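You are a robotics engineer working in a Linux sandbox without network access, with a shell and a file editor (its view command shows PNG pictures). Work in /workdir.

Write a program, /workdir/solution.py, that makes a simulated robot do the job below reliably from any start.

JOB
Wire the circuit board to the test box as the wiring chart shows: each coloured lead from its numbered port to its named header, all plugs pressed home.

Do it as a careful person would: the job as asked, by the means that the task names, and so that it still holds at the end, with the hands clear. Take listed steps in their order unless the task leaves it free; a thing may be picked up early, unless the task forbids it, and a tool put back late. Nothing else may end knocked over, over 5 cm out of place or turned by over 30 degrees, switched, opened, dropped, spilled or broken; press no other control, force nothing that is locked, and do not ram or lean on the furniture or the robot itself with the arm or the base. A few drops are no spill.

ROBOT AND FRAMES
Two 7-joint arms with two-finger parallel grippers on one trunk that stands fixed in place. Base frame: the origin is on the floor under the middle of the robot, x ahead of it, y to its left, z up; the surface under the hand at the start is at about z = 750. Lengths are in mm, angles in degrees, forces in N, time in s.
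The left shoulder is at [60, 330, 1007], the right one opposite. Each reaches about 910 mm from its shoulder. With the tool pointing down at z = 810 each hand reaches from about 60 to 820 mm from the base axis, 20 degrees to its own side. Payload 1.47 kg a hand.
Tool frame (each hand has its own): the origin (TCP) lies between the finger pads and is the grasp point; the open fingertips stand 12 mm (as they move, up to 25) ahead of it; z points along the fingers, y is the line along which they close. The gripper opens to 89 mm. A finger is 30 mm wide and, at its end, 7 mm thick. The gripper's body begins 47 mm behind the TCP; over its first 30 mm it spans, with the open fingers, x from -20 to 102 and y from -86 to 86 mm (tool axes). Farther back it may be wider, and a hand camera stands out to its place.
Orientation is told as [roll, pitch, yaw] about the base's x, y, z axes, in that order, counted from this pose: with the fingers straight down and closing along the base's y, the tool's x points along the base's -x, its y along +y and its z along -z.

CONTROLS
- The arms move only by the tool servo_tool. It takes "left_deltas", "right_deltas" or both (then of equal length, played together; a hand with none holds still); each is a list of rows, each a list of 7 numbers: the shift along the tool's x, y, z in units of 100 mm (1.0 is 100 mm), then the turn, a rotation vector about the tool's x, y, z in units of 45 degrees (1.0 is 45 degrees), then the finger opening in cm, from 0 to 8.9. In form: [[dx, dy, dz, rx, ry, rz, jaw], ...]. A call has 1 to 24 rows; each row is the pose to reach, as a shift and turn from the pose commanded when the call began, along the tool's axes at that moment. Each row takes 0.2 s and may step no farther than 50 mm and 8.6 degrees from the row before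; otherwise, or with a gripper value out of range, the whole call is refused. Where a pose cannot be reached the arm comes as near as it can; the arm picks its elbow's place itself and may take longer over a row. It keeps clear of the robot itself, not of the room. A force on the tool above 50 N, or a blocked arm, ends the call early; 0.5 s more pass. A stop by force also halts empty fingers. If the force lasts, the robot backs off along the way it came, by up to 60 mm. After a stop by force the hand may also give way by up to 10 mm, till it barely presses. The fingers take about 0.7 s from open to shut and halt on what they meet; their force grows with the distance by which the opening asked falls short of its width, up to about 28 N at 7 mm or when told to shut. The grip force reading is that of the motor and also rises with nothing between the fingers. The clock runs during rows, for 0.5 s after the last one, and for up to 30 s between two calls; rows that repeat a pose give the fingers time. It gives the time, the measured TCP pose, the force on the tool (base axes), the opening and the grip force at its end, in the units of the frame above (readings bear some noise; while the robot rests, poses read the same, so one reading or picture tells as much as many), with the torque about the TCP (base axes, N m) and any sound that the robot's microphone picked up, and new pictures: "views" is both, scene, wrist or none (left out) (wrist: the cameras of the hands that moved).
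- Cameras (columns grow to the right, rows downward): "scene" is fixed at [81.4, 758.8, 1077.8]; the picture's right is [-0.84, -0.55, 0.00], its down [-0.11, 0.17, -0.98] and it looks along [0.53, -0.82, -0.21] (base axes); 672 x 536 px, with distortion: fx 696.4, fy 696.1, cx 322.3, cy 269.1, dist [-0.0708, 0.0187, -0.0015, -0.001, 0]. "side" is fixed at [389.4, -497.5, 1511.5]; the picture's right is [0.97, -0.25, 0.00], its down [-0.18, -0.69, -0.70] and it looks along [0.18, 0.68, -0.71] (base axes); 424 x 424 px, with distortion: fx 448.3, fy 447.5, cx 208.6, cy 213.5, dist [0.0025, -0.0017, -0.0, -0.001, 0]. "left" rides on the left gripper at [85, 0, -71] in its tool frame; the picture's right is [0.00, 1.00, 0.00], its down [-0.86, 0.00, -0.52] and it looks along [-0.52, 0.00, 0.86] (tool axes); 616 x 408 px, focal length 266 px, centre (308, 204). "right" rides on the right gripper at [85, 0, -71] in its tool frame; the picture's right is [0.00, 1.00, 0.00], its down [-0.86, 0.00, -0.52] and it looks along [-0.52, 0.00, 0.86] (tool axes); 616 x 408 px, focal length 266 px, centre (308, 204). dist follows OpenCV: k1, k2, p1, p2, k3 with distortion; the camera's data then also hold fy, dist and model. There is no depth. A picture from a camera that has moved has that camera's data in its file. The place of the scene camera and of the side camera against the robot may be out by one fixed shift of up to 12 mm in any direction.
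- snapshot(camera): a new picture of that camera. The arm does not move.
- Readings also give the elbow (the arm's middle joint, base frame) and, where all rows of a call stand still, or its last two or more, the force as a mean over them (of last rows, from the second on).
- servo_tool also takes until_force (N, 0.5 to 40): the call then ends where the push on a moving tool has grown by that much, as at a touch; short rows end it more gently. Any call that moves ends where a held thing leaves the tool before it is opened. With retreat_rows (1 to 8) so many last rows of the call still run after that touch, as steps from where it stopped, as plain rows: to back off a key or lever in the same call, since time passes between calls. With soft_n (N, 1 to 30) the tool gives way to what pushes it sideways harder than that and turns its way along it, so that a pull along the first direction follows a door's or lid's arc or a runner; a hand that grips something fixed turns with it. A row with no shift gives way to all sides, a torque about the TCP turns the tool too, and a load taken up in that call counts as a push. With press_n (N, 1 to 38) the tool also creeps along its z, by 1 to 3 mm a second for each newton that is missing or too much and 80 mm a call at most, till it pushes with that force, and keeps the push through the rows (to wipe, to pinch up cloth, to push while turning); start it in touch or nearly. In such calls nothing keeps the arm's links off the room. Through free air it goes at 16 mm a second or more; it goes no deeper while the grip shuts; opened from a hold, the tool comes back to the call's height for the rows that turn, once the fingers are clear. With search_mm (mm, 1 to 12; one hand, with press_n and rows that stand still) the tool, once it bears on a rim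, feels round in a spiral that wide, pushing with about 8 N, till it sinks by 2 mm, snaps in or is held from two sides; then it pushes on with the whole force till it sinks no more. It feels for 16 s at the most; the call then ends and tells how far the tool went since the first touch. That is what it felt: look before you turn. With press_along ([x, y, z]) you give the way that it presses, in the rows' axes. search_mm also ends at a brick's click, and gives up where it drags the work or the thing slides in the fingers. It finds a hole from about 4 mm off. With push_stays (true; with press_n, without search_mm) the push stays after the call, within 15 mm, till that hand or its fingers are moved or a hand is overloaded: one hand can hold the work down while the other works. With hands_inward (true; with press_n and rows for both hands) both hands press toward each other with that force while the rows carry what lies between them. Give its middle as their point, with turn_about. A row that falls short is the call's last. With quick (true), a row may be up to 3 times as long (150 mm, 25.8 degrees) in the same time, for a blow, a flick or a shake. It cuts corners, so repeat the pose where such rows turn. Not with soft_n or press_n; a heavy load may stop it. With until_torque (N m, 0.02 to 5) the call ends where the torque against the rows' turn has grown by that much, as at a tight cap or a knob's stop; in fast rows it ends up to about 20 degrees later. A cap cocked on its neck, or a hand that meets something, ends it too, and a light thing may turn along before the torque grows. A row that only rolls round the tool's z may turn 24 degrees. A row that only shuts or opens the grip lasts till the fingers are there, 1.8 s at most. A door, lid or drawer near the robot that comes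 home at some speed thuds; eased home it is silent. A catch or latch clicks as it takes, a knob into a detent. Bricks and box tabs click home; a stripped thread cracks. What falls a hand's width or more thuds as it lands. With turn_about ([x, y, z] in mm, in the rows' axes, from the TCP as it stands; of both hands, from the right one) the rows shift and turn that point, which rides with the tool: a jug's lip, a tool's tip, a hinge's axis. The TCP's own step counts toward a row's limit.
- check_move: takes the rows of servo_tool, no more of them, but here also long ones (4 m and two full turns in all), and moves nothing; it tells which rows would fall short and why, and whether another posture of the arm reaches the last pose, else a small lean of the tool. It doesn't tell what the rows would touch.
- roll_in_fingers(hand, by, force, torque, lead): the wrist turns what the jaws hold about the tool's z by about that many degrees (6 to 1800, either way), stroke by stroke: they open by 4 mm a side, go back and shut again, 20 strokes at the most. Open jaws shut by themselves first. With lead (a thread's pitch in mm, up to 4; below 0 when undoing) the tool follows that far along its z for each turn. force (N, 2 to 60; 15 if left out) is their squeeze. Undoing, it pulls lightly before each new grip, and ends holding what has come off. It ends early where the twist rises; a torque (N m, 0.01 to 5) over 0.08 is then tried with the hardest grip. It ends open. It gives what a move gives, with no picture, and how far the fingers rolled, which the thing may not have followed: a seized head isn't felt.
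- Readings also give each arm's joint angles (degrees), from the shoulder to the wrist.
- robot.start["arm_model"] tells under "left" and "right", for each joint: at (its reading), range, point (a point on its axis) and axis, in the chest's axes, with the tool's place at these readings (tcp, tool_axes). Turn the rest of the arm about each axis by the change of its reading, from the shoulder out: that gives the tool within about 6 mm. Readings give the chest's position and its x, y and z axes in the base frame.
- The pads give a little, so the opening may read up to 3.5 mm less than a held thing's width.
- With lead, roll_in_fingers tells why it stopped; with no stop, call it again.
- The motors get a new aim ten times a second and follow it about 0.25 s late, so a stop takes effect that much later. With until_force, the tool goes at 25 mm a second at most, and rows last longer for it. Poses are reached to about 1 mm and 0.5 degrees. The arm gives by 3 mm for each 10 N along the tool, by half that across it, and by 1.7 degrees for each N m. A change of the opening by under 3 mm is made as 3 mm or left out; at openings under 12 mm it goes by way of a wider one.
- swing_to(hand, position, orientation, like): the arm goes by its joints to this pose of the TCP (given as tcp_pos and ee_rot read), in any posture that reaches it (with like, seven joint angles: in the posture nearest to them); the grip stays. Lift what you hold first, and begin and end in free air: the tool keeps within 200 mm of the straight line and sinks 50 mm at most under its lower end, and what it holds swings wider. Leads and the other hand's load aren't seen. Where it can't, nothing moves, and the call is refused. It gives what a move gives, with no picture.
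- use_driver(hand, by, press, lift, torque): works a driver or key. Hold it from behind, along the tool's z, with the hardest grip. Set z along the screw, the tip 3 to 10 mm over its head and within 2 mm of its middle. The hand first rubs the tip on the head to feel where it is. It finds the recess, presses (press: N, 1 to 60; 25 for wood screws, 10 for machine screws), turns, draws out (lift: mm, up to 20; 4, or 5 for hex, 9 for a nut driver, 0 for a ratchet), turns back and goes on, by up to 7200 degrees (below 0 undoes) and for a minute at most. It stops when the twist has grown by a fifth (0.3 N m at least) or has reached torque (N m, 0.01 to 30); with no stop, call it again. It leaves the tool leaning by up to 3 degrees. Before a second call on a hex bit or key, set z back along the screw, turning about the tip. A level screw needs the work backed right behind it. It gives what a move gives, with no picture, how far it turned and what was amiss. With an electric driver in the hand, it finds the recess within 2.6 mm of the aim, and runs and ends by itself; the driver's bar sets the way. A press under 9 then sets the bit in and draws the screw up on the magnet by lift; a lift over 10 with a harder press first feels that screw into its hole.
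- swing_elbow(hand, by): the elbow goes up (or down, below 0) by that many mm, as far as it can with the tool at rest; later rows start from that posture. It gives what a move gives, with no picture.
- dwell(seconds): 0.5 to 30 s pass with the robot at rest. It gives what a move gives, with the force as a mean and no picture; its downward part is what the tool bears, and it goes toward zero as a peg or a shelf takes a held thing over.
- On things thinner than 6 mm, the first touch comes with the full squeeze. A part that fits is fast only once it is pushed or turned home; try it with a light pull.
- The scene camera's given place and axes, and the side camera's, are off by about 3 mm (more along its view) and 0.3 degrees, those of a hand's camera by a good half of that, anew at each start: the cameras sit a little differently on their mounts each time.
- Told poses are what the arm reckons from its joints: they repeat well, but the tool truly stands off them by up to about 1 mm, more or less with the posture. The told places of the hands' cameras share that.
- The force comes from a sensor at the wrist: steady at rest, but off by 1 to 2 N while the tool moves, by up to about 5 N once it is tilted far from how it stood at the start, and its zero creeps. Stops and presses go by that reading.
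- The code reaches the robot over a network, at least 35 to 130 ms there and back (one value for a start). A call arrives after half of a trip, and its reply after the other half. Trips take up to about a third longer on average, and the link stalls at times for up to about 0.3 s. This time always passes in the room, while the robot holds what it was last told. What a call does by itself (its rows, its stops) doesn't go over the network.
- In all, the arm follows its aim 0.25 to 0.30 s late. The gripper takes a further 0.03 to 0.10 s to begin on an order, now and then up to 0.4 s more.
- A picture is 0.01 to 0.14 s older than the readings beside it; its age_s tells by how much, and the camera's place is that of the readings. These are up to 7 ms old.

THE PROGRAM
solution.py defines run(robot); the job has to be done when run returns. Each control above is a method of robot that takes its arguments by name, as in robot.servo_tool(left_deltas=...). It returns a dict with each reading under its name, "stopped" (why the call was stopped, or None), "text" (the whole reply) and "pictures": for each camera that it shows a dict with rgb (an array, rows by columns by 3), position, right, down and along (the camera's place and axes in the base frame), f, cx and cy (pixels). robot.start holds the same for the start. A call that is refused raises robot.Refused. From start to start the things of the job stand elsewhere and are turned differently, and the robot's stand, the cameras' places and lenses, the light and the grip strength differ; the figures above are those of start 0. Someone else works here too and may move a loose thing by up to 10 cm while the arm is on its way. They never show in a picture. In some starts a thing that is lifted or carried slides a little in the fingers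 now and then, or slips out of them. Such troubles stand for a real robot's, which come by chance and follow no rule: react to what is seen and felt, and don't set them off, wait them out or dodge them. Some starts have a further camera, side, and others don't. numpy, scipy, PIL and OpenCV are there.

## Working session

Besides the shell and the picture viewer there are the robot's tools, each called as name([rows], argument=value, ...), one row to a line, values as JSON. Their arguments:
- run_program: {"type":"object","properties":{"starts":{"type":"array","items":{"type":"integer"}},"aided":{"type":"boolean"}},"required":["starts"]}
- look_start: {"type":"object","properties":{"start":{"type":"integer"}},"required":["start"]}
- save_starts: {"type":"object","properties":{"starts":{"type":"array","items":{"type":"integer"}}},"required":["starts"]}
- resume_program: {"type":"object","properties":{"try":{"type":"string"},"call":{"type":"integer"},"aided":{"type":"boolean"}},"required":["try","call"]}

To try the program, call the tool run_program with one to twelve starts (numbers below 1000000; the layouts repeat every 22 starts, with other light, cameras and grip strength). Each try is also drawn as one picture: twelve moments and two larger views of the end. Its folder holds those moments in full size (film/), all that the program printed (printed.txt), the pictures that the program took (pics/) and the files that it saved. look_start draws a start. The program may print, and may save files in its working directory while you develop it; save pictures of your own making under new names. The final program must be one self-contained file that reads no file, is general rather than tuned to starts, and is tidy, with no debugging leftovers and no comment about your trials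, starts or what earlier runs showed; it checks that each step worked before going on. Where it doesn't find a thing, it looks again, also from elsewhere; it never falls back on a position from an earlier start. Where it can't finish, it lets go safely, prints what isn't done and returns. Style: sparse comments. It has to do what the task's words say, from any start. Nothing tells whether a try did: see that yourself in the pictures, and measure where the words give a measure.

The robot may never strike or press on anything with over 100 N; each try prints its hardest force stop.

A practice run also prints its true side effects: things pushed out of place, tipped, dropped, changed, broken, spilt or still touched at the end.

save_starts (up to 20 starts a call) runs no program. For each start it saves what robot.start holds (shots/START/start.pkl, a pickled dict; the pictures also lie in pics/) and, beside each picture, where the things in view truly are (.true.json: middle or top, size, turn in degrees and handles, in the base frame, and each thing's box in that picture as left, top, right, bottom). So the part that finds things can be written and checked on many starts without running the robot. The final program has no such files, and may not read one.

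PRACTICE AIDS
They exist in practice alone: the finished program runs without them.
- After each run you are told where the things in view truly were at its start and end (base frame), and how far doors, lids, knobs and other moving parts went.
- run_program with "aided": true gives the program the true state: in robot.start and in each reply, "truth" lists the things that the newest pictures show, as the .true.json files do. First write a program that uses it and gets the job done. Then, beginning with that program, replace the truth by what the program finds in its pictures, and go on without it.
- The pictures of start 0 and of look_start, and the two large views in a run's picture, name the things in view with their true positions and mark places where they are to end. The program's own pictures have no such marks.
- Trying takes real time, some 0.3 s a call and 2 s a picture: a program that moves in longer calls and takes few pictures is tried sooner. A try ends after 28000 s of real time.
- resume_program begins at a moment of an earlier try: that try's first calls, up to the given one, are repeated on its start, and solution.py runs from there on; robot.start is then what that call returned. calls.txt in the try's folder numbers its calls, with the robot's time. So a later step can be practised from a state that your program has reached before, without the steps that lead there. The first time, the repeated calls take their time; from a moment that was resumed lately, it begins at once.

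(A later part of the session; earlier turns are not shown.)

View /workdir/runs/017_start64/film.png

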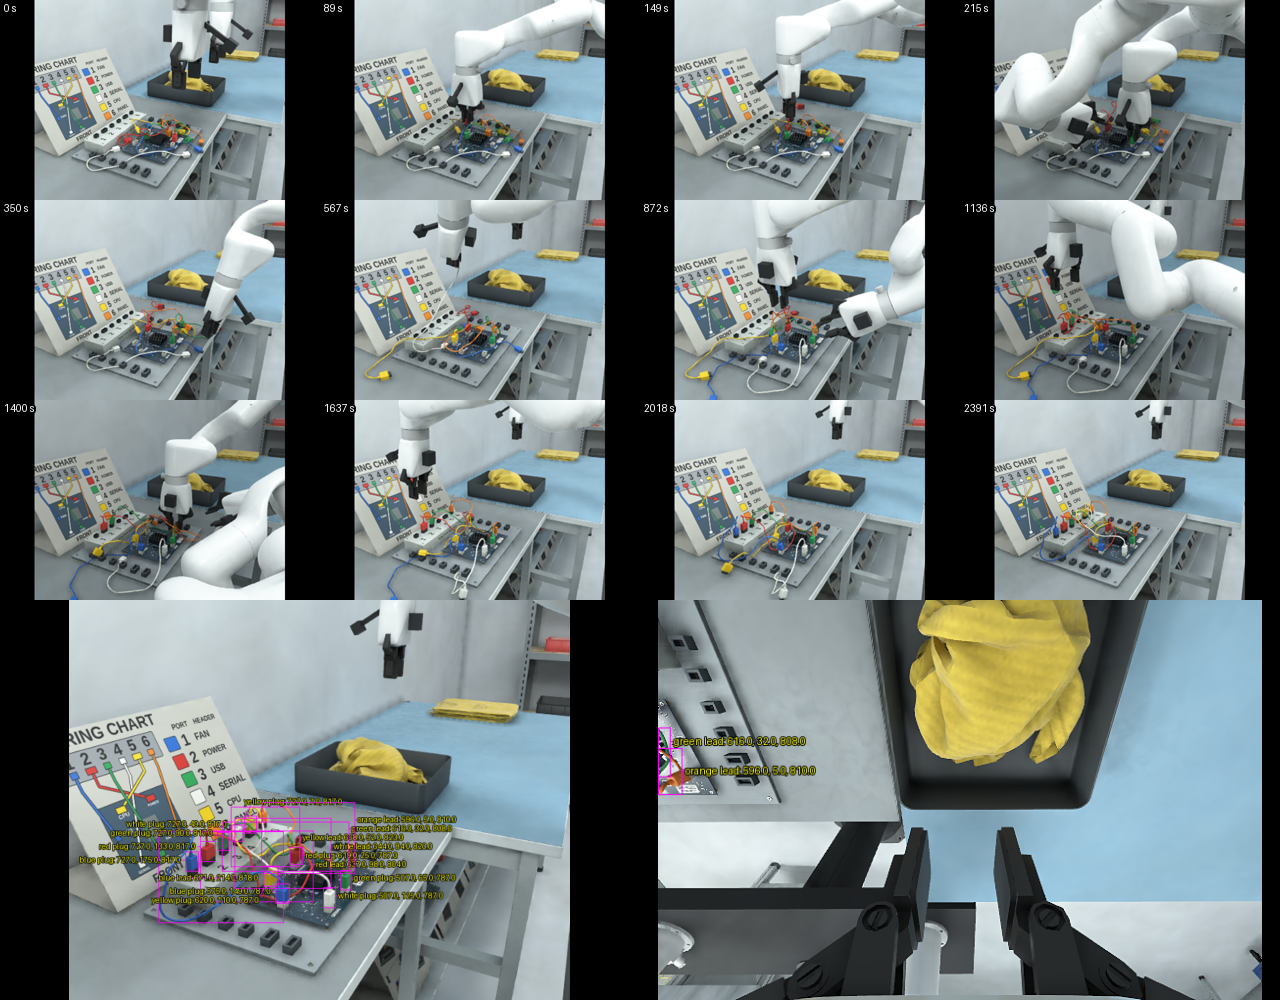

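```bash
cd /workdir && ls && wc -l src/* && python lg.py 17.64 -r300:420 -a -w200 | head -200
```

```text
ba.pkl
build.py
dev.py
ed.py
hv.py
lg.py
lib.py
mont.py
mp.py
old
pics
pv.py
runs
shots
sm.py
sol_dev_backup.py
solution.py
spy.py
src
src_ctx3
src_ctx4
src_ctx5
start0
t1.py
t10.py
t11.py
t12.py
t13.py
t14.py
t15.py
t2.py
t20.py
t21.py
t22.py
t23.py
t24.py
t25.py
t26.py
t27.py
t28.py
t29.py
t3.py
t30.py
t31.py
t32.py
t33.py
t34.py
t35.py
t4.py
t5.py
t6.py
t7.py
t8.py
t9.py
v
why.py
x1.py
x2.py
x3.py
x4.py
x5.py
xr.py
   180 src/a_core.py
   212 src/b_calib.py
   193 src/c_rig.py
   167 src/d_colour.py
   530 src/e_scene.py
   632 src/f_plan.py
   585 src/g_act.py
  2499 total
== 017_start64
301 let go None [0.1 -0. -0.3] [71.9 -38. 235.3]
303 go None l [-0.7 -0.2 0.] [75. 2. -60. 125. 10. 35. 10.] r [-0.2 -0.1 0.] [16. 11. 15. 113. -5. 36. 35.]
304 go None l [0.6 0.2 -0.6] [39. -25. -21. 162. -64. 11. 80.] r [0. -0.1 -0.2] [9. -20. 35. 155. -66. 13. 112.]
305 go None l [-0.8 -0.3 0.] [63. -42. -64. 148. -34. 29. 29.] r [-0.2 -0.5 -0.1] [62. -19. -42. 147. -5. 16. 28.]
306 go None l [-0.2 0.5 1.3] [153. -45. -121. 72. -32. 76. 28.] r [0.5 -1.5 -0.9] [47. 44. -43. 67. 36. 68. 7.]
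306 shares [0.8 0.7 0.9 0.8 0.8 0.7 0.7 0.7]
307 go None l [0.4 0. 0.5] [109. -30. -115. 77. -27. 89. -9.]
307 untwist left [109.2 -29.9 -115. 77.3 -26.7 89.4 -8.6]
308 seated? FAN [-0.3 1.1 0.4] 2.97 0.82
308 seated? POWER [2.2 0.1 1.7] 12.13 0.36
308 seated? USB [-0.4 -0.2 -0.] 1.36 0.8
308 seated? port 3 [0.1 -0.8 -0.1] 3.37 0.68
308 seated? SERIAL [-0.5 0.1 -0.4] 1.88 0.82
308 seated? CPU [1.4 -0.9 1.3] 7.15 0.95
308 seated? PANEL [3.5 0.5 1.7] 16.09 0.83
308 survey [2, 2, 2, 2, 2, 2] 7 []
308 STEP 10 2.8 r red [128.2 -226.9 7.2] pass w24 o37 a96 r14 f-22 ang90 tilt6 roll0 [2.8 5.6 5.9 7.5 9.4 9.8 10.6 11.3]
309 go None r [0.2 -0.2 0.1] [48. 61. -58. 66. 44. 79. 117.] l [-0. -0.4 -0.1] [-24. 17. -1. 79. 0. 84. -25.]
309 near 0.72 fit 0.75 0.92 [-0.2 -0.2 0.1] [0.1 -0.2 -0.3]
311 down None [-0.8 0.2 -0.4] [-0.1 0.2 0.3]
312 shut 23.9 [24.] [87.] [0.2 -0.8 2.] None
313 carry None [-0.8 0.5 -0.6] [0. 0.1 0.4] 23.9 [48. 63. -58. 70. 46. 76. 115.]
313 way pass {'direct': inf, 'pass': 2.1, 'pass twice': inf, 'shift': 9.4}
313 handover 3.65 [100. -100. 150.] [-0. -0.6 -0.8] entry [30. 0. -3.] area [132.] [10.] [24.]
314 carry None [0. -0.5 0.4] [-0.2 0.8 0.] 23.9 [37. 42. -36. 87. 80. 76. 62.]
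315 go None l [-1.7 -0.5 3.1] [-5. 37. 30. 84. 39. 53. -95.] r [0. 0.2 0.] [37. 42. -36. 87. 80. 76. 62.]
315 held [0.5 0.8] -0.1 fit 0.78 536.61 [-1.1 -0.2 0.4] [0. 3.6 0.1]
317 in None [-1.2 -0.7 -0.8] [150.]
319 took 23.9 [24.] [0.9 -0.2 0.4] None
321 let go None [0. 0.2 0.] [100.1 -210.1 255.5]
323 go None r [1.1 -0.5 0.3] [30. 25. -54. 78. 20. 87. -23.]
323 way direct {'direct': 4.8, 'pass': inf, 'pass twice': 6.4, 'shift': 9.4}
323 seat left port 2 tool [[1.0, 0.0, 0.0], [0.0, 0.0, -1.0]]
324 carry None [0.6 -0.2 -0.3] [0.3 0.1 -0.4] 23.9 [21. 55. -9. 51. 7. 75. 13.]
325 go None r [-0.9 -0.1 -2.1] [37. 35. -24. 98. 96. 52. -27.] l [0.1 0.4 0.4] [21. 55. -9. 51. 7. 75. 13.]
325 held [0.6 0.5] -0.1 fit 0.87 444.69 [-0.4 0. 2.7] [-0.3 -1.3 0.6]
325 area [117.] angle [1.3] cost 4.35
333 probe (0, 0) [1.1 8.9] 10.7 9.9@4/1 9.6@8/3 7.0@10/6 7.0@17/3 6.9@21/3 6.9 [0.6 -1.1 2.3] 23.9
345 probe (1.8, 0) [1. -0.5] 7.1 5.9@3/2 5.2@8/1 3.3@12/2 2.7@15/1 -1.5@17/1SNAP -1.5 [0.3 -0.4 -0.4] 23.9
349 let go None [-0.2 0. -0.1] [159.4 64.3 228.4]
351 go STOP the arm was blocked; the command l [167.1 -50.1 34.9] [16. 75. -12. -5. 12. 109. 17.] r [-0.1 -0.1 0.1] [97. 9. -66. 127. -2. 25. 36.]
352 go None l [290.4 -94.2 43.5] [16. 75. -12. -4. 12. 109. 17.] r [104.4 35.3 9.1] [100. -8. -68. 136. -39. 23. 66.]
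353 go None l [58.4 -135. 14.9] [16. 75. -12. -5. 12. 109. 17.] r [-108.1 55.5 -16.7] [120. -7. -92. 132. -17. 22. 43.]
354 go None l [-5. -32.8 11.9] [16. 75. -12. -5. 12. 109. 17.] r [-80.2 -19.3 -23.2] [142. -17. -112. 118. -25. 38. 46.]
354 shares [0.8 0.7 0.8 0.7 0.7 0.7 0.8 0.7]
354 SHAKE left
355 go None r [-1.2 -0.5 -0.8] [123. -29. -115. 78. -26. 89. 7.]
355 untwist right [123.4 -29.4 -114.7 78.3 -26.3 88.8 6.6]
364 go None l [167.1 -50.4 35.1] [16. 75. -12. -4. 12. 109. 17.] r [67.5 -341.8 115.2] [-8. 12. 1. 89. 1. 77. -6.]
365 go None l [290.4 -93.9 43.7] [16. 75. -12. -4. 12. 109. 17.] r [184.1 -260.6 113.3] [-6. 3. 2. 103. 3. 68. -4.]
366 go None l [58.5 -135.7 14.9] [16. 75. -12. -5. 12. 109. 17.] r [-53.2 -186. 68.2] [-5. 5. 4. 104. 6. 65. -2.]
367 go None l [-5.1 -32.8 12.2] [16. 75. -12. -5. 12. 109. 17.] r [-45.4 -226.2 46.4] [-2. 7. 6. 101. 4. 65. 3.]
367 shares [0.8 0.7 0.7 0.7 0.8 0.6 0.8 0.7]
367 SHAKE left
368 go None r [0.4 -0.1 -0.7] [-10. 17. -0. 79. 0. 84. -10.]
376 go None l [167. -50.3 35.3] [16. 75. -12. -4. 12. 109. 17.] r [67.2 -341.4 115.2] [-7. 12. 1. 89. 1. 77. -7.]
377 go None l [290.5 -93.8 43.7] [16. 75. -12. -4. 12. 109. 17.] r [184.7 -261.1 113.2] [-6. 3. 2. 103. 3. 68. -4.]
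378 go None l [58.4 -135.4 15.1] [16. 75. -12. -5. 12. 109. 17.] r [-52.9 -186.6 67.8] [-5. 5. 4. 104. 6. 65. -2.]
379 go None l [-4.9 -33.4 12.3] [16. 75. -12. -5. 12. 109. 17.] r [-44.6 -228.5 46.6] [-2. 7. 5. 101. 5. 65. 3.]
379 shares [0.7 0.8 0.8 0.7 0.8 0.7 0.8 0.7]
379 SHAKE left
380 go None r [-0.8 0.6 -0.7] [-10. 17. -1. 80. 0. 84. -10.]
388 go None l [166.9 -50.3 34.9] [16. 75. -12. -5. 12. 109. 17.] r [66.5 -341.1 114.8] [-7. 11. 1. 89. 1. 77. -7.]
389 go None l [290.2 -94. 43.5] [16. 75. -12. -5. 12. 109. 17.] r [184.4 -259.4 112.9] [-6. 3. 2. 102. 2. 68. -4.]
390 go None l [58.3 -135.8 14.9] [16. 75. -12. -5. 12. 109. 17.] r [-53.9 -184.7 67.4] [-4. 5. 3. 104. 6. 65. -2.]
391 go None l [-5.2 -33.2 12.] [16. 75. -12. -5. 12. 109. 17.] r [-45.3 -228.4 46.7] [-2. 7. 5. 101. 5. 66. 2.]
391 shares [0.8 0.7 0.7 0.7 0.8 0.7 0.8 0.7]
391 seated? FAN [-0.5 1.7 0.9] 3.67 0.82
391 seated? POWER [3.5 -0.3 1.7] 7.72 0.31
391 seated? port 2 [2.5 2.3 8.4] 12.97 0.83
391 seated? USB [-0.3 0.8 -0.4] 2.86 0.68
391 seated? port 3 [0.5 -0.2 -1.6] 8.5 0.26
391 seated? SERIAL [-0. 0.1 0.2] 2.99 0.49
391 seated? CPU [1.3 -1. 0.9] 5.54 0.91
391 seated? PANEL [2.7 -0.3 2.8] 8.38 0.74
391 survey [2, 2, 2, 2, 2, 2] 7 ['port 2']
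391 STEP 11 5.2 l red [166.6 64.5 71.1] direct w12 o25 a255 r-51 f6 ang30 tilt34 roll0 [5.2 5.2 6.2 7.9 8.4 8.7 11.6 11.6]
392 go None l [-3.2 -41.6 76.2] [16. 75. -12. -5. 12. 109. 17.] r [-9.2 111. -36.4] [-4. 9. 4. 97. 4. 70. -0.]
392 SETBACK the hand did not get there
394 let go None [-0.1 -0.1 0.1] [138. 69.2 278.9]
397 let go None [-0.2 0.2 0.1] [30.4 -394.2 421.7]
399 go None l [-0.1 -0.1 -0.5] [31. 1. -16. 125. 9. 34. 10.] r [-0.5 -2.2 -0.6] [15. 11. 16. 113. -6. 36. 35.]
400 go None l [0.3 -0.3 0.4] [13. -26. 11. 166. -24. 4. 51.] r [-0.1 0.9 0.3] [7. -21. 37. 155. -63. 13. 110.]
401 go None l [0.1 0.8 -0.8] [49. -29. -49. 150. -3. 24. 5.] r [0.2 -0.3 -0.7] [61. -18. -41. 147. -4. 16. 27.]
402 go None l [0.4 0.3 0.1] [41. 42. -52. 71. 41. 80. -9.] r [0.1 0.9 1.] [47. 44. -42. 67. 35. 68. 7.]
402 shares [0.7 0.7 0.9 0.8 0.8 0.7 0.7 0.7]
402 seated? FAN [-0.2 1.1 0.1] 3.55 0.83
402 seated? POWER [2.6 0.8 0.5] 13.61 0.33
402 seated? USB [-0.5 -0.3 -0.1] 1.19 0.79
402 seated? port 3 [0.2 -0.6 -0.2] 3.52 0.7
402 seated? SERIAL [-0.4 0.2 -0.4] 1.6 0.81
402 seated? CPU [1.5 -0.8 1.2] 6.54 0.94
402 seated? PANEL [3.4 0.4 1.4] 15.76 0.82
402 survey [2, 2, 2, 2, 2, 2] 8 []
402 STEP 12 10.5 l TUG orange [81. -26.9 44.8] fit0.8 at [59.8 -36.9 63.] tilt0 [5.6 7.5 7.5 9.1 10.5 10.9 11.5 11.7]
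403 go None l [0.7 0.1 -0.4] [62. 48. -54. 75. 39. 75. 25.] r [-0.6 -1. 1.2] [32. 26. -57. 78. 21. 87. -23.]
405 down None [-0.6 -0.3 0.4] [0.4 -0.4 -0.2]
406 cord 3.0 [0.5 -0.2 -0.3]
407 HEARD: POP
407 carry STOP the force on the tool changed by [-0.7 -0.7 -11.7] [0.8 0.2 -1.] 3.0 [62. 50. -53. 78. 40. 71. 24.]
408 carry None [0.4 1.1 -0.3] [0.7 0.3 -1.5] 3.0 [62. 49. -53. 78. 39. 71. 24.]
408 lay down [-13.5 -205.6 28.9]
409 carry STOP the force on the tool changed by [59.7 172.8 43.5] [1.4 1.1 -1.8] 3.0 [62. 49. -49. 75. 36. 72. 16.]
410 carry None [-0.1 1.3 -0.2] [1.4 3.2 -0.9] 3.0 [59. 62. -32. 49. 28. 75. -25.]
411 carry STOP the force on the tool changed by [1.7 -17.9 26.5] [1.3 0.7 0.6] 3.0 [63. 59. -34. 60. 30. 69. -29.]
413 let go None [0.1 1.8 -1.6] [-12.1 -222.4 203.4]
415 HEARD: THUD
415 go None l [0.8 0.1 0.8] [82. -16. -66. 138. -34. 26. 44.] r [0.2 0.8 -0.1] [70. 5. -38. 126. -12. 26. 43.]
416 go None l [0.2 -0.6 -0.4] [51. -48. -50. 166. -54. 25. 52.] r [-0.2 -0.3 -0.1] [57. -26. -29. 159. -77. 15. 104.]
417 go None l [-0.9 1.5 -0.6] [114. -46. -99. 105. -30. 52. 23.] r [-0.2 0.3 -0.2] [134. -39. -109. 104. -24. 44. 32.]
418 go None l [0.2 -0. 0.7] [162. -50. -122. 64. -42. 81. 32.] r [-0.6 -1.1 -0.4] [175. -52. -120. 58. -39. 90. 42.]
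418 shares [0.7 0.7 0.9 0.8 0.6 0.6 0.7 0.7]
419 go None l [1.3 -0.9 -0.4] [107. -33. -109. 77. -31. 91. -6.] r [0.2 1.3 1.9] [121. -35. -106. 77. -33. 92. 10.]
419 untwist left [106.6 -33.2 -108.8 77.2 -31.1 90.8 -6.2]
420 untwist right [121.1 -34.6 -106.4 76.8 -33.2 92.1 10.2]
```

```bash
cd /workdir && cat src/g_act.py
```

```text
# Camera places for a survey of the left half (x, y, z, pitch, roll); the right half mirrors them.
SURVEYS = (((70, 125, 300, 18, 10), (-170, 130, 270, 42, 10), (-20, 250, 300, 25, 22), (210, 140, 300, 3, 8)),
           ((20, 130, 290, 25, 6), (-140, 200, 280, 36, 18), (150, 240, 290, 12, 24), (225, 105, 290, -3, 2)))
# Where the nose feels for the mouth, round the place that the cameras give (tool x and y).
PROBES = ((0, 0), (1.8, 0), (-1.8, 0), (0, 1.7), (0, -1.7), (1.8, 1.7), (-1.8, -1.7), (1.8, -1.7), (-1.8, 1.7),
          (3.6, 0), (-3.6, 0))
GENTLY = (4.5, 5.5)
IDLE_JAW = 32
MAX_STEPS = 60


class Setback(Exception):
    pass


@dataclass
class Load:
    hand: str
    plug: Plug
    grip: Grips
    hang: np.ndarray


class Job:
    def __init__(self, robot):
        self.robot, self.rig = robot, Rig(robot)
        self.pressed, self.seated, self.setbacks = set(), [], Setbacks()
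        self.proud, self.firmed = {}, []
        self.scene = self.planner = self.load = None

    def look(self, hand):
        view = self.rig.view(hand)
        view.share = self.rig.calibration.register(view)
        return view

    def as_told(self, view, pose):
        """The pose to ask for so that the hand that took this view truly gets to the given one."""
        return chain(self.rig.pose(view.hand), chain(inverse(view.tool), pose))

    def rest(self, hand):
        """A pose beside the bench with the arm well forward, away from its shoulder's dead point."""
        for outward in range(0, 90, 5):
            p = self.rig.arms[hand].points[0] + turn(UP, SIDE[hand] * outward) @ [560, 0, 60]
            pose = self.rig.calibration.to_fixture(p, tool_pose(180))
            if SIDE[hand] * pose[0][1] > 470:
                break
        return pose

    def go(self, goals, **options):
        """Move empty hands through their stops."""
        paths = {hand: self.rig.route(hand, stops) for hand, stops in goals.items()}
        stopped = self.rig.play(self.rig.in_turn(paths) if len(paths) == 2 else paths, **options)
        log('go', stopped, *[f'{h[0]} {self.rig.pose(h)[0] - s[-1][0]} {np.degrees(self.rig.angles(h)).round()}' for h, s in goals.items()])  # dev
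        return not stopped and all(self.is_at(hand, stops[-1]) for hand, stops in goals.items())

    def is_at(self, hand, pose, within=4):
        p, R = self.rig.pose(hand)
        return norm(p - pose[0]) < within and np.degrees(norm(rotvec(R.T @ pose[1]))) < within

    def way(self, hand, goal):
        """Stops that take an empty hand over the cords to its goal."""
        here = self.rig.pose(hand)
        height = max(self.scene.top(here[0], goal[0]) + 45 if self.scene else 0, 170)
        raised = [(p + unit(UP - R[:, 2]) * (height - p[2]), R) for p, R in (here, goal) if p[2] < height - 15]
        return raised + [goal]

    def park(self, *hands):
        self.go({hand: self.way(hand, self.rest(hand)) for hand in hands})
        for hand in hands:
            if self.rig.is_twisted(hand) or not self.is_at(hand, self.rest(hand), 10):
                log('untwist', hand, np.degrees(self.rig.angles(hand)))  # dev
                with contextlib.suppress(self.robot.Refused):
                    self.rig.untwist(hand, self.rest(hand))

    def find_fixture(self):
        rig = self.rig
        rig.calibration = Calibration()
        views = [rig.view(hand) for hand in HANDS]
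        rig.jaw = dict.fromkeys(HANDS, IDLE_JAW)
        middle = np.clip(np.mean([rig.pose(hand)[0][1] for hand in HANDS]), -250, 250)
        for x, y, spread in ((420, middle, 190), (480, 0, 300), (380, 250, 200), (380, -250, 200)):
            self.go({hand: [(np.array([x, y + SIDE[hand] * spread, 1060]), tool_pose(180, 38))] for hand in HANDS},
                    hold=1, look=True)
            views = [rig.view(hand) for hand in HANDS] + views[:2]
            calibration = calibrate(views)
            if calibration:
                rig.calibration = calibration
                return True
        return False

    def station(self, hand, side, x, y, z, pitch, roll):
        """The pose nearest to a survey station on this side that the arm reaches, or None."""
        place = np.array([x, side * y, z])
        outward = unit((place - self.rig.calibration.to_fixture(self.rig.arms[hand].points[0])[0]) * [1, 1, 0])
        changes = list(itertools.product((0, -30, 30, -60, 60), (0, -7, 7)))
        poses = [camera_at(place + outward * shift, turn(EX, -side * roll) @ tool_pose(180, pitch + lean))
                 for shift, lean in changes]
        cost = self.rig.reach_cost(hand, *map(np.array, zip(*poses))) * 0.5 + np.abs(changes) @ [0.04, 0.15]
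        return poses[cost.argmin()] if np.isfinite(cost.min()) else None

    def survey(self, stations, shakes=3):
        """Look at the whole bench afresh; tells whether the fixture was where it is believed to be."""
        rig, views, spare = self.rig, [], []
        rig.jaw = dict.fromkeys(HANDS, IDLE_JAW)
        for station in stations:
            goals = {hand: self.station(hand, SIDE[hand], *station) for hand in HANDS}
            spare += [(OTHER[hand], self.station(OTHER[hand], SIDE[hand], *station)) for hand in HANDS if not goals[hand]]
            if any(goals.values()):
                self.go({hand: self.way(hand, goals[hand] or self.rest(hand)) for hand in HANDS}, hold=1, look=True)
                views += [self.look(hand) for hand in HANDS if goals[hand]]
        for hand, pose in spare:
            if pose:
                self.go({hand: [pose], OTHER[hand]: [self.rest(OTHER[hand])]}, hold=1, look=True)
                views.append(self.look(hand))
        log('shares', np.array([v.share for v in views]))  # dev
        if sum(view.share > 0.3 for view in views) < 3:
            return False
        caught = [hand for hand in HANDS if hangs_on([view for view in views if view.hand == hand])]
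        if caught and shakes:
            self.shake_off(caught[0])
            return self.survey(stations, shakes - 1)
        twisted = list(filter(rig.is_twisted, HANDS))
        if twisted:
            self.park(*twisted)
        self.scene = self.planner = None
        self.scene = Scene(views, self.seated, self.pressed)
        self.seated = [plug.socket for plug in self.scene.plugs if plug.socket]
        self.proud = {plug.socket: [*self.proud.get(plug.socket, [])[-1:], plug.doubt]
                      for plug in self.scene.plugs if plug.socket}
        self.planner = Planner(rig, self.scene, self.setbacks)
        log('survey', [len(self.scene.lead(c)) for c in range(6)], len(self.seated), [s.name for s in self.pressed if s not in self.seated])  # dev
        keep('scene', dict(views=views, state=rig.calibration.state, plugs=self.scene.plugs, cords=self.scene.cords))  # dev
        return True

    def shake_off(self, hand):
        """Rock the open hand over the bare table until a lead that hangs on its fingers slides off."""
        rig, place = self.rig, np.array([10.0, SIDE[hand] * 250, 170])
        log('SHAKE', hand)  # dev
        self.park(OTHER[hand])
        rig.move(hand, (place, tool_pose(180, 20)), jaw=89, until_force=5.0)
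        for pitch, roll in ((65, 0), (20, 50), (-45, 0), (20, -50), (20, 0)):
            R = turn(EX, roll) @ tool_pose(180, pitch)
            if np.isfinite(rig.reach_cost(hand, place[None], R[None])[0]):
                rig.move(hand, (place, R))
                rig.move(hand, *[(place + UP * jolt, R) for jolt in (30, 0, 30, 0)], jaw=IDLE_JAW)
                rig.jaw[hand] = 89

    def carry(self, *stops, forces=(6.0, 7.5, 9.0)):
        """Move the load; where its cord snags, ease off and try again from higher up."""
        rig, hand = self.rig, self.load.hand
        for attempt, force in enumerate(forces, 1):
            start = rig.pose(hand)
            stopped = rig.move(hand, *stops, until_force=force)
            log('carry', stopped, rig.pose(hand)[0] - stops[-1][0], rig.force(hand), rig.opening(hand), np.degrees(rig.angles(hand)).round())  # dev
            if not stopped and self.is_at(hand, stops[-1], 8):
                return
            if not self.holds() or attempt == len(forces):
                break
            p, R = rig.pose(hand)
            if stopped:
                slack = p + unit(start[0] - p) * min(25, norm(start[0] - p))
                stops = (slack, R), (slack + UP * 25, R), stops[-1]
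            else:
                with contextlib.suppress(self.robot.Refused):
                    rig.reading = self.robot.swing_elbow(hand=hand, by=150)
                stops = stops[-1:]
        raise Setback('the lead could not be carried')

    def holds(self):
        return self.rig.opening(self.load.hand) > self.load.grip.width[0] - 4

    def transport(self, goal, **options):
        """Carry the load over the other cords, as high as its own allows."""
        here, plug = self.rig.pose(self.load.hand), self.load.plug
        anchor, height = self.planner.anchor(plug), self.scene.top(here[0], goal[0], plug.colour) + 65
        stops = []
        for p, R in (here, goal) if norm(here[0] - goal[0]) > 30 else ():
            if p[2] < height - 15:
                raised = p + unit(UP - 0.5 * R[:, 2]) * (height - p[2])
                while norm(raised - anchor) > CORD_REACH and norm(raised - p) > 30:
                    raised += (p - raised) * 0.1
                stops.append((raised, R))
        self.carry(*stops, goal, **options)

    def spread(self):
        """Where the held lead is still loose, lay its far end out in its lane, unless it snags."""
        load = self.load
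        stops = self.planner.spreading(load.hand, load.plug, load.hang)
        if stops:
            log('spread', load.hand, stops[0][0], stops[0][1][:, 2])  # dev
            self.planner.lifted.add(load.plug.colour)
            with contextlib.suppress(Setback):
                for stop in stops:
                    self.carry(stop, forces=GENTLY)
                self.planner.note_spread(load.plug)
        if not self.holds():
            raise Setback('the plug has slipped out')

    def approach(self, step, opening):
        hand = step.hand
        self.rig.jaw[hand] = opening
        if not self.go({hand: self.way(hand, shifted(step.pose, -UP * 70)), OTHER[hand]: [self.rest(OTHER[hand])]},
                       hold=2, look=True):
            raise Setback('the hand did not get there')
        return self.look(hand)

    def descend(self, hand, goal, force):
        """Bring the open fingers in; gives how far short they stay (tool axes)."""
        self.rig.move(hand, shifted(goal, -UP * 40))
        stopped = self.rig.move(hand, goal, until_force=force)
        short = (goal[0] - self.rig.pose(hand)[0]) @ goal[1]
        log('  down', stopped, short, self.rig.force(hand))  # dev
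        return short

    def lift(self, height, **options):
        p, R = self.rig.pose(self.load.hand)
        self.carry((p + unit(UP - R[:, 2]) * height, R), **options)

    def pick(self, pick):
        """Look again from close by and take the plug."""
        rig, hand, plug = self.rig, pick.hand, pick.plug
        view = self.approach(pick, pick.opening)
        near = Patches([view], plug.colour, plug.pos)
        fit = near.rate(plug.pos[None], plug.axes[None])[1][0] if near.count else 0
        pos, axes, _ = Patches(self.scene.views + [view] * 2, plug.colour, plug.pos).polish(
            plug.pos[None], plug.axes[None], (1.6, 1.2, 1.2, 0.8))
        log('  near', view.share, 'fit', fit, plug.fit, (pos[0] - plug.pos) @ plug.axes, np.degrees(rotvec(plug.axes.T @ axes[0])))  # dev
        keep('near', dict(views=[view], plug=plug))  # dev
        if fit < (-0.3 if plug.colour == WHITE else 0.2):
            raise Setback('the plug has moved')
        short = self.descend(hand, self.as_told(view, pick.pose_at(pos[0], axes[0])), 6.0)
        grip = Grips(plug.colour, *shifted(pick.grip.single(), -short))
        if grip.area[0] < 30:
            raise Setback('something lies under the fingers')
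        rig.move(hand, jaw=0, hold=2)
        log('  shut', rig.opening(hand), grip.width, grip.area, rig.force(hand), rig.reading['stopped'])  # dev
        if pick.roll:
            rolled = Grips(plug.colour, *chain((np.zeros(3), turn(UP, 90)), grip.single()))
            grip = min(grip, rolled, key=lambda g: abs(rig.opening(hand) - g.width[0]))
        if not -3.5 < rig.opening(hand) - grip.width[0] < 4.5:
            raise Setback('the fingers missed the plug')
        self.load = Load(hand, plug, grip, self.planner.hang(plug, pick.pose[1]))
        self.lift(35)

    def tug(self, tug):
        """Take a lead by its cord and lay its end out in the open."""
        rig, hand = self.rig, tug.hand
        view = self.approach(tug, Planner.CORD_OPENING)
        self.descend(hand, self.as_told(view, shifted(tug.pose, UP * 3)), 3.0)
        rig.move(hand, jaw=0, hold=2, look=True)
        log('  cord', rig.opening(hand), rig.force(hand))  # dev
        if rig.opening(hand) < 0.3:
            raise Setback('the fingers missed the cord')
        tug.grip.width[0] = 2 * CORD
        self.load = Load(hand, tug.plug, tug.grip, -EX)
        self.lift(45, forces=GENTLY)
        self.lay_down()

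    def firm(self, step):
        """Press on the back of a plug that stands proud of its socket."""
        rig, hand = self.rig, step.hand
        self.firmed.append(step.plug.socket)
        self.proud.pop(step.plug.socket)
        p, R = self.as_told(self.approach(step, Planner.FIRM_OPENING), step.pose)
        if norm(self.descend(hand, (p + UP * 5.5, R), 4.0)) > 4:
            raise Setback('something lies under the fingers')
        free = rig.force(hand)
        rig.move(hand, (p + UP * 5.5, R), jaw=8, hold=3)
        rig.move(hand, (p - UP, R), step=1.5, until_force=3.0)
        for force in (8, 14, 20, 20, 20, 20, 20, 20):
            height = rig.pose(hand)[0][2] - p[2]
            log('  firm', rig.pose(hand)[0] - p, rig.force(hand) - free, rig.opening(hand), rig.heard('snap'))  # dev
            if height < -4 or (height < 0.3 and norm(rig.force(hand) - free - UP * 20) < 3):
                break
            rig.bear(hand, R, free + UP * force)
        for force in (6, 0):
            rig.bear(hand, R, free + UP * force)
        rig.move(hand, (rig.pose(hand)[0] + UP * 4, R), until_force=4.0)
        self.let_go(hand, Planner.FIRM_OPENING)

    def lay_down(self):
        """Put the load on free ground, or as near to it as its cord allows."""
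        hand, grip = self.load.hand, self.load.grip
        pose = self.planner.laying(hand, self.load.plug, grip)
        log('lay down', pose and pose[0])  # dev
        with contextlib.suppress(Setback):
            if pose:
                p, R = pose
                dangles = grip.width[0] < THICK
                outward = unit((p - self.planner.anchor(self.load.plug)) * [1, 1, 0])
                self.transport((p + UP * 25 + dangles * (outward + UP) * 35, R), forces=GENTLY)
< truncated lines 292-294 >
... p[2] > 90:
            self.rig.move(hand, (np.array([max(p[0], -60), p[1], 80]), R), until_force=4.0)
        self.let_go(hand, self.rig.opening(hand) + 14)

    def measure(self, views):
        """Find the load in these views, the first being the holder's, and renew its grip."""
        tool, grip = views[0].tool, self.load.grip
        expected = chain(tool, inverse(grip.single()))
        slack = self.rig.opening(views[0].hand) - grip.width[0]
        if slack < -4:
            raise Setback('the plug has slipped out')
        plug = fit_held(views, grip.colour, expected, tool, abs(slack) < 0.7)
        log('  held', np.array([v.share for v in views]), slack, 'fit', plug.fit, plug.gain, (plug.pos - expected[0]) @ tool[1], np.degrees(rotvec(plug.axes @ expected[1].T)) @ tool[1])  # dev
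        keep('held', dict(views=views, plug=plug, expected=expected, snug=abs(slack) < 0.7))  # dev
        self.load.grip = Grips(grip.colour, *chain(inverse(plug.pose), tool))
        return plug

    def hand_over(self, to_seat):
        """Let the other hand take the plug; where it can't, the load stays as it is, measured anew."""
        rig, load = self.rig, self.load
        hand, taker = load.hand, OTHER[load.hand]
        plan = self.planner.handover(hand, load.plug, load.grip, to_seat)
        if not plan:
            raise Setback('the other hand cannot take the plug')
        log('handover', plan.cost, plan.plug[0], plan.plug[1][:, 2], 'entry', plan.entry, 'area', plan.grip.area, plan.grip.angle(), plan.grip.width)  # dev
        self.transport(chain(plan.plug, load.grip.single()))
        rig.jaw[taker] = Planner.TAKE_OPENING
        goal = chain(plan.plug, plan.grip.single())
        if not self.go({taker: [shifted(goal, plan.entry - UP * back) for back in (110, 35)], hand: [rig.pose(hand)]},
                       hold=1, look=True):
            raise Setback('the hands did not meet')
        views = [self.look(hand), self.look(taker)]
        seen = self.measure(views)
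        takes = [(grip.area[0] - between(seen.axes @ grip.axes[0, :, 2], goal[1][:, 2]) * 3 - cost * 60, grip)
                 for grip, entry, cost in self.planner.takes(load.grip, to_seat) if (entry == plan.entry).all()
                 and between(grip.axes[0, :, 0], plan.grip.axes[0, :, 0]) < 15]
        if takes:
            grip = max(takes, key=lambda take: take[0])[1]
            if self.take(taker, self.as_told(views[1], chain(seen.pose, grip.single())), plan.entry, grip):
                self.let_go(hand, load.grip.width[0] + 16)
                self.load = Load(taker, load.plug, grip, -EX * np.sign(plan.entry[0]))
                self.park(hand)
                return
        self.let_go(taker, Planner.TAKE_OPENING)
        self.park(taker)

    def take(self, hand, goal, entry, grip):
        rig = self.rig
        rig.move(hand, shifted(goal, entry))
        stopped = rig.move(hand, goal, until_force=5.0, hold=1)
        log('  in', stopped, (goal[0] - rig.pose(hand)[0]) @ goal[1], grip.area)  # dev
        if not self.is_at(hand, goal, 3):
            return False
        if not self.is_at(hand, goal, 0.8):
            rig.move(hand, goal, until_force=3.0, hold=1)
        rig.move(hand, jaw=0, hold=3)
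        log('  took', rig.opening(hand), grip.width, rig.force(hand), rig.reading['stopped'])  # dev
        return -2.5 < rig.opening(hand) - grip.width[0] < 4.5

    def watch_poses(self, hand, place):
        """Places, best first, from which this hand's camera sees a held plug's lean, clear of the other hand."""
        other = self.rig.pose(OTHER[hand])
        side = self.rig.calibration.axes()[1] * SIDE[hand]
        poses, cost = [], []
        for bearing, tilt, distance, twist in itertools.product(range(-20, 81, 20), (45, 60), (170, 230, 320), (90, 0, -90)):
            z = turn(UP, SIDE[hand] * bearing) @ turn(np.cross(UP, side), tilt) @ -UP
            poses.append((place - z * distance, frame(np.cross(z, UP), z) @ turn(UP, twist)))
            cost.append(distance / 100 + (twist == 0) * 0.5 + 3 * max(0, 0.65 - abs(z @ other[1][:, 1])) - tilt / 60
                        + max(0, bearing - 30) / 60)
        p, R = (np.array(a) for a in zip(*poses))
        cloud = carried(hand_cloud(IDLE_JAW)[::3], (p, R))
        gap = box_distance(carried(cloud.reshape(-1, 3), inverse(other)), gripper_boxes(30)[8:]).reshape(len(p), -1).min(1)
        cost = np.where((gap < 50) | (GROUND.room(cloud, (4,))[:, 0] < 50), np.inf, cost) + self.rig.reach_cost(hand, p, R)
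        cords = self.scene.cords_near(place, 400)[0]
        cost += np.sqrt(cords_within(cords, (p + R[:, :, 2] * 40, R), IDLE_JAW)) * 0.5
        cost += norm(rotvec(R @ self.rig.pose(hand)[1].T)) * 0.3
        best = []
        while len(best) < 2 and np.isfinite(cost.min()):
            best.append(poses[cost.argmin()])
            cost += 1.5 * (np.abs(R[:, :, 1] @ best[0][1][:, 1]) < 0.7)
            cost[between(R[:, :, 2], best[0][1][:, 2]) < 30] = np.inf
        return best

    def watch(self, hand, poses):
        views = []
        self.rig.jaw[hand] = IDLE_JAW
        for pose in poses:
            stops = [pose] if norm(self.rig.pose(hand)[0] - pose[0]) < 30 else self.way(hand, pose)
            self.go({hand: stops, OTHER[hand]: [self.rig.pose(OTHER[hand])]}, hold=1, look=True)
            views.append(self.look(hand))
        return views

    def insert(self, target):
        """Bring the load over its socket, measure it there and press it home."""
        load, blocked = self.load, False
        hand, watcher = load.hand, OTHER[load.hand]
        log('seat', hand, target.socket.name, 'tool', chain(target.pose, load.grip.single())[1][:, ::2].T.round(2).tolist())  # dev
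        for attempt in range(4):
            self.transport(chain((target.pos + UP * (NOSE + 20), target.axes), load.grip.single()))
            poses = self.watch_poses(watcher, target.socket.mouth + UP * 20)
            views = self.watch(watcher, poses[:2 if attempt else 1])
            views.insert(0, self.look(hand))
            before = load.grip
            self.measure(views)
            cost = self.planner.seat_cost(hand, load.plug, load.grip, target, load.hang, least_area=45)[0]
            log('  area', load.grip.area, 'angle', load.grip.angle(), 'cost', cost)  # dev
            if not np.isfinite(cost):
                break
            if between(before.axes[0, :, 2], load.grip.axes[0, :, 2]) > 12 and attempt < 3:
                continue
            goal = self.as_told(views[0], chain(target.pose, load.grip.single()))
            if attempt:
                self.sweep(goal, target, blocked)
            outcome = self.press(goal, PROBES if attempt else PROBES[:7])
            blocked = outcome == 'blocked'
            if outcome == 'home':
                self.pressed.add(target.socket)
                self.seated.append(target.socket)
                self.setbacks.forget(target.colour)
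                self.let_go(hand, load.grip.width[0] + 7)
                return
        self.park(watcher)

    def sweep(self, goal, target, blocked):
        """Wipe the nose across the socket's mouth where a cord lies over it."""
        cords = self.scene.cords_near(target.socket.mouth, 30)[0] - target.socket.mouth
        cords = cords[(norm(cords[:, :2]) < 18) & (cords[:, 2] > -2)]
        if len(cords) < 3 and not blocked:
            return
        across = target.axes[:, 0]
        if len(cords) >= 3:
            across = np.r_[np.linalg.eigh(np.cov(cords[:, :2].T))[1][:, 0], 0]
            across *= np.sign(cords.mean(0) @ across) or 1
        p, R = goal
        log('  sweep', across)  # dev
        for side, height in ((-16, 12), (-16, 2.2), (16, 2.2), (0, 2.2)):
            self.rig.move(self.load.hand, (p + across * side + UP * (NOSE + height), R), until_force=4.0)

    def press(self, goal, probes):
        """Feel the nose into the mouth and push it home; gives 'home', 'blocked' or 'missed'."""
        rig, hand, (p, R) = self.rig, self.load.hand, goal
        sideways, opening = frame(R[:, 1], UP)[:, :2], rig.opening(hand)
        for offset in probes:
            spot = p + sideways @ offset
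            above = spot + UP * (NOSE + 3), R
            rig.move(hand, above, step=15, hold=2, until_force=5.0)
            if not self.is_at(hand, above, 0.9):
                rig.move(hand, above, step=15, hold=1, until_force=5.0)
            if abs(rig.opening(hand) - opening) > 1.5:
                return 'missed'
            if not self.is_at(hand, above, 3):
                return 'blocked'
            free = rig.force(hand)
            rig.move(hand, (spot + UP * 3, R), step=1.5, until_force=3.0)
            self.trail = []  # dev
            home = self.push(goal, free)
            height = rig.pose(hand)[0][2] - p[2]
            log('  probe', offset, (rig.pose(hand)[0] - p)[:2] @ sideways[:2], *self.trail, f'{height:.1f}', free, rig.opening(hand))  # dev
            for _ in range(4):
                if (rig.force(hand) - free)[2] > 3:
                    rig.bear(hand, R, free + UP)
            if home:
                return 'home'
            rig.move(hand, (np.r_[rig.pose(hand)[0][:2], max(p[2] + NOSE, rig.pose(hand)[0][2]) + 3], R))
            if not NOSE - 2.5 < height < NOSE + 2:
                return 'blocked' if height > NOSE else 'missed'
        return 'missed'

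    def push(self, goal, free):
        """Push harder for as long as the plug sinks; tells whether it snapped home."""
        rig, hand, (p, R) = self.rig, self.load.hand, goal
        lowest, stalled = rig.pose(hand)[0][2], 0
        self.trail.append(f'{lowest - p[2]:.1f}')  # dev
        for force in range(7, 30, 4):
            rig.bear(hand, R, free + UP * force)
            level = rig.pose(hand)[0][2]
            self.trail.append(f'{level - p[2]:.1f}@{(rig.force(hand) - free)[2]:.0f}/{norm((rig.force(hand) - free)[:2]):.0f}' + 'SNAP' * rig.heard('snap'))  # dev
            if rig.heard('snap', 'click'):
                rig.bear(hand, R, free + UP * max(force, 18))
                return True
            lowest, stalled = (level, 0) if level < lowest - 0.3 else (lowest, stalled + 1)
            if stalled == 2 or level < p[2] - 3.5:
                break
        return False

    def let_go(self, hand, opening):
        """Open the fingers and draw them out above the cords, stepping away from any that hold them."""
        rig = self.rig
        rig.move(hand, jaw=opening, hold=2)
        if self.load and self.load.hand == hand:
            self.load = None
        free, (p, R) = rig.force(hand), shifted(rig.pose(hand), -UP * 70)
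        stops = [(p, R), (p + unit(UP - R[:, 2]) * max(70, 170 - p[2]), R)]
        for way in (EX, -EX, EY, -EY, EX, -EX):
            stopped = rig.move(hand, *stops, until_force=4.0)
            log('  let go', stopped, rig.force(hand) - free, rig.pose(hand)[0])  # dev
            if not stopped:
                rig.move(hand, jaw=max(opening, IDLE_JAW), look=True)  # dev
                return
            here, pull = rig.pose(hand), (rig.force(hand) - free) @ R * [1, 1, 0]
            if 'force' in stopped:
                aside = R @ unit(pull + way) * 22
                back = shifted(here, UP * min(10, norm(here[0] - p - R[:, 2] * 70)))
                rig.move(hand, back, (back[0] + aside, R), until_force=4.0)
                stops = [(stop + aside, R) for stop, _ in stops]
            if (stops[0][0] - here[0]) @ R[:, 2] > 0:
                stops = stops[-1:]

    def deliver(self, way):
        """Hand the load over as often as its grip calls for, and seat it."""
        for _ in range(5):
            load = self.load
            self.spread()
            costs = self.planner.ways(load.hand, load.plug, load.grip, load.hang)
            way = min(costs, key=lambda name: costs[name][0] - 2 * (name == way) + 6 * (name == 'shift' != way))
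            log('way', way, {k: round(float(v[0]), 1) for k, v in costs.items()})  # dev
            if way == 'shift':
                break
            if way == 'direct':
                grip = load.grip
                self.insert(self.planner.seats(load.hand, load.plug, load.grip, load.hang)[0].plug)
                if not self.load:
                    return
                if norm(load.grip.pos - grip.pos)[0] < 4:
                    break
            else:
                self.hand_over(way == 'pass')
            way = None
        raise Setback('the plug was not seated')

    def recover(self):
        """Leave both hands empty and clear."""
        rig = self.rig
        holder = self.load and self.load.hand
        for hand in HANDS:
            if hand != holder and not self.is_at(hand, self.rest(hand), 20):
                self.let_go(hand, max(rig.opening(hand) + 10, 20))
                if holder:
                    self.park(hand)
        if holder and rig.opening(holder) > 0.3:
            self.lay_down()
        elif holder:
            self.let_go(holder, IDLE_JAW)

    def perform(self, step):
        try:
            if isinstance(step, Tug):
                self.tug(step)
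            elif isinstance(step, Firming):
                self.firm(step)
            else:
                self.pick(step)
                self.deliver(step.way)
                return
        except (Setback, self.robot.Refused) as reason:
            log('SETBACK', reason)  # dev
            self.recover()
        self.setbacks.steps.append(step)

    def next_step(self):
        """The next plug to wire; once all are in, the next one to press again; or None."""
        if len(self.seated) < len(SOCKETS):
            return self.planner.best()
        limits = (1.9, 3.2, 4.5, np.inf)
        proud = [plug for plug in self.scene.plugs
                 if np.mean(self.proud[plug.socket]) > limits[self.firmed.count(plug.socket)]]
        log('proud', {s.name: np.round(v, 1).tolist() for s, v in self.proud.items() if max(v) > 1})  # dev
        return max(filter(None, map(self.planner.firming, proud)), key=lambda step: step.cost, default=None)

    def work(self):
        lost, idle = True, 0
        for count in range(MAX_STEPS):
            if lost and not self.find_fixture():
                return
            lost = not self.survey(SURVEYS[count % 2])
            if lost:
                continue
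            step = self.next_step()
            log('STEP', count, describe(step), np.sort([o.cost for o in getattr(self.planner, 'options', [])])[:8])  # dev
            idle = 0 if step else idle + 1
            if idle > (1 if len(self.seated) == len(SOCKETS) else 3):
                return
            if step:
                self.perform(step)


def run(robot):
    job = Job(robot)
    job.work()
    job.park(*HANDS)
    missing = [f'{COLOURS[socket.colour]} plug in {socket.name}' for socket in SOCKETS if socket not in job.seated]
    print('Not done: ' + ', '.join(missing) if missing else 'All six leads are wired and pressed home.')
```

```bash
cd /workdir && ls runs/017_start64 | head -30; ls runs/017_start64/film; sed -n 345,400p runs/017_start64/calls.txt | cut -c1-260
```

```text
calls.pkl
calls.txt
film
film.png
keep.pkl
log.txt
pics
printed.txt
solution.py
00_0s.png
01_89s.png
02_149s.png
03_215s.png
04_350s.png
05_567s.png
06_872s.png
07_1136s.png
08_1400s.png
09_1637s.png
10_2018s.png
11_2391s.png
345 1101.8 s servo_tool
346 1103.3 s servo_tool
347 1104.3 s servo_tool
348 1106.2 s servo_tool
349 1112.9 s servo_tool
350 1113.9 s servo_tool
351 1117.7 s servo_tool
352 1119.0 s servo_tool
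353 1120.0 s servo_tool
354 1121.1 s servo_tool
355 1124.8 s servo_tool
356 1128.3 s swing_to
357 1129.7 s servo_tool
358 1130.6 s servo_tool
359 1132.0 s servo_tool
360 1133.4 s servo_tool
361 1134.8 s servo_tool
362 1136.2 s servo_tool
363 1137.7 s servo_tool
364 1138.6 s servo_tool
365 1139.7 s servo_tool
366 1140.6 s servo_tool
367 1141.8 s servo_tool
368 1145.1 s servo_tool
369 1145.9 s servo_tool
370 1146.8 s servo_tool
371 1148.2 s servo_tool
372 1149.7 s servo_tool
373 1151.1 s servo_tool
374 1152.5 s servo_tool
375 1153.3 s servo_tool
376 1154.2 s servo_tool
377 1156.0 s servo_tool
378 1157.0 s servo_tool
379 1157.9 s servo_tool
380 1160.4 s servo_tool
381 1161.8 s servo_tool
382 1162.6 s servo_tool
383 1164.0 s servo_tool
384 1164.9 s servo_tool
385 1166.3 s servo_tool
386 1167.8 s servo_tool
387 1169.2 s servo_tool
388 1170.9 s servo_tool
389 1172.7 s servo_tool
390 1173.6 s servo_tool
391 1175.4 s servo_tool
392 1185.8 s servo_tool
393 1187.2 s servo_tool
394 1190.0 s servo_tool
395 1190.9 s servo_tool
396 1192.3 s servo_tool
397 1198.8 s servo_tool
398 1199.6 s servo_tool
399 1203.4 s servo_tool
400 1205.5 s servo_tool
```

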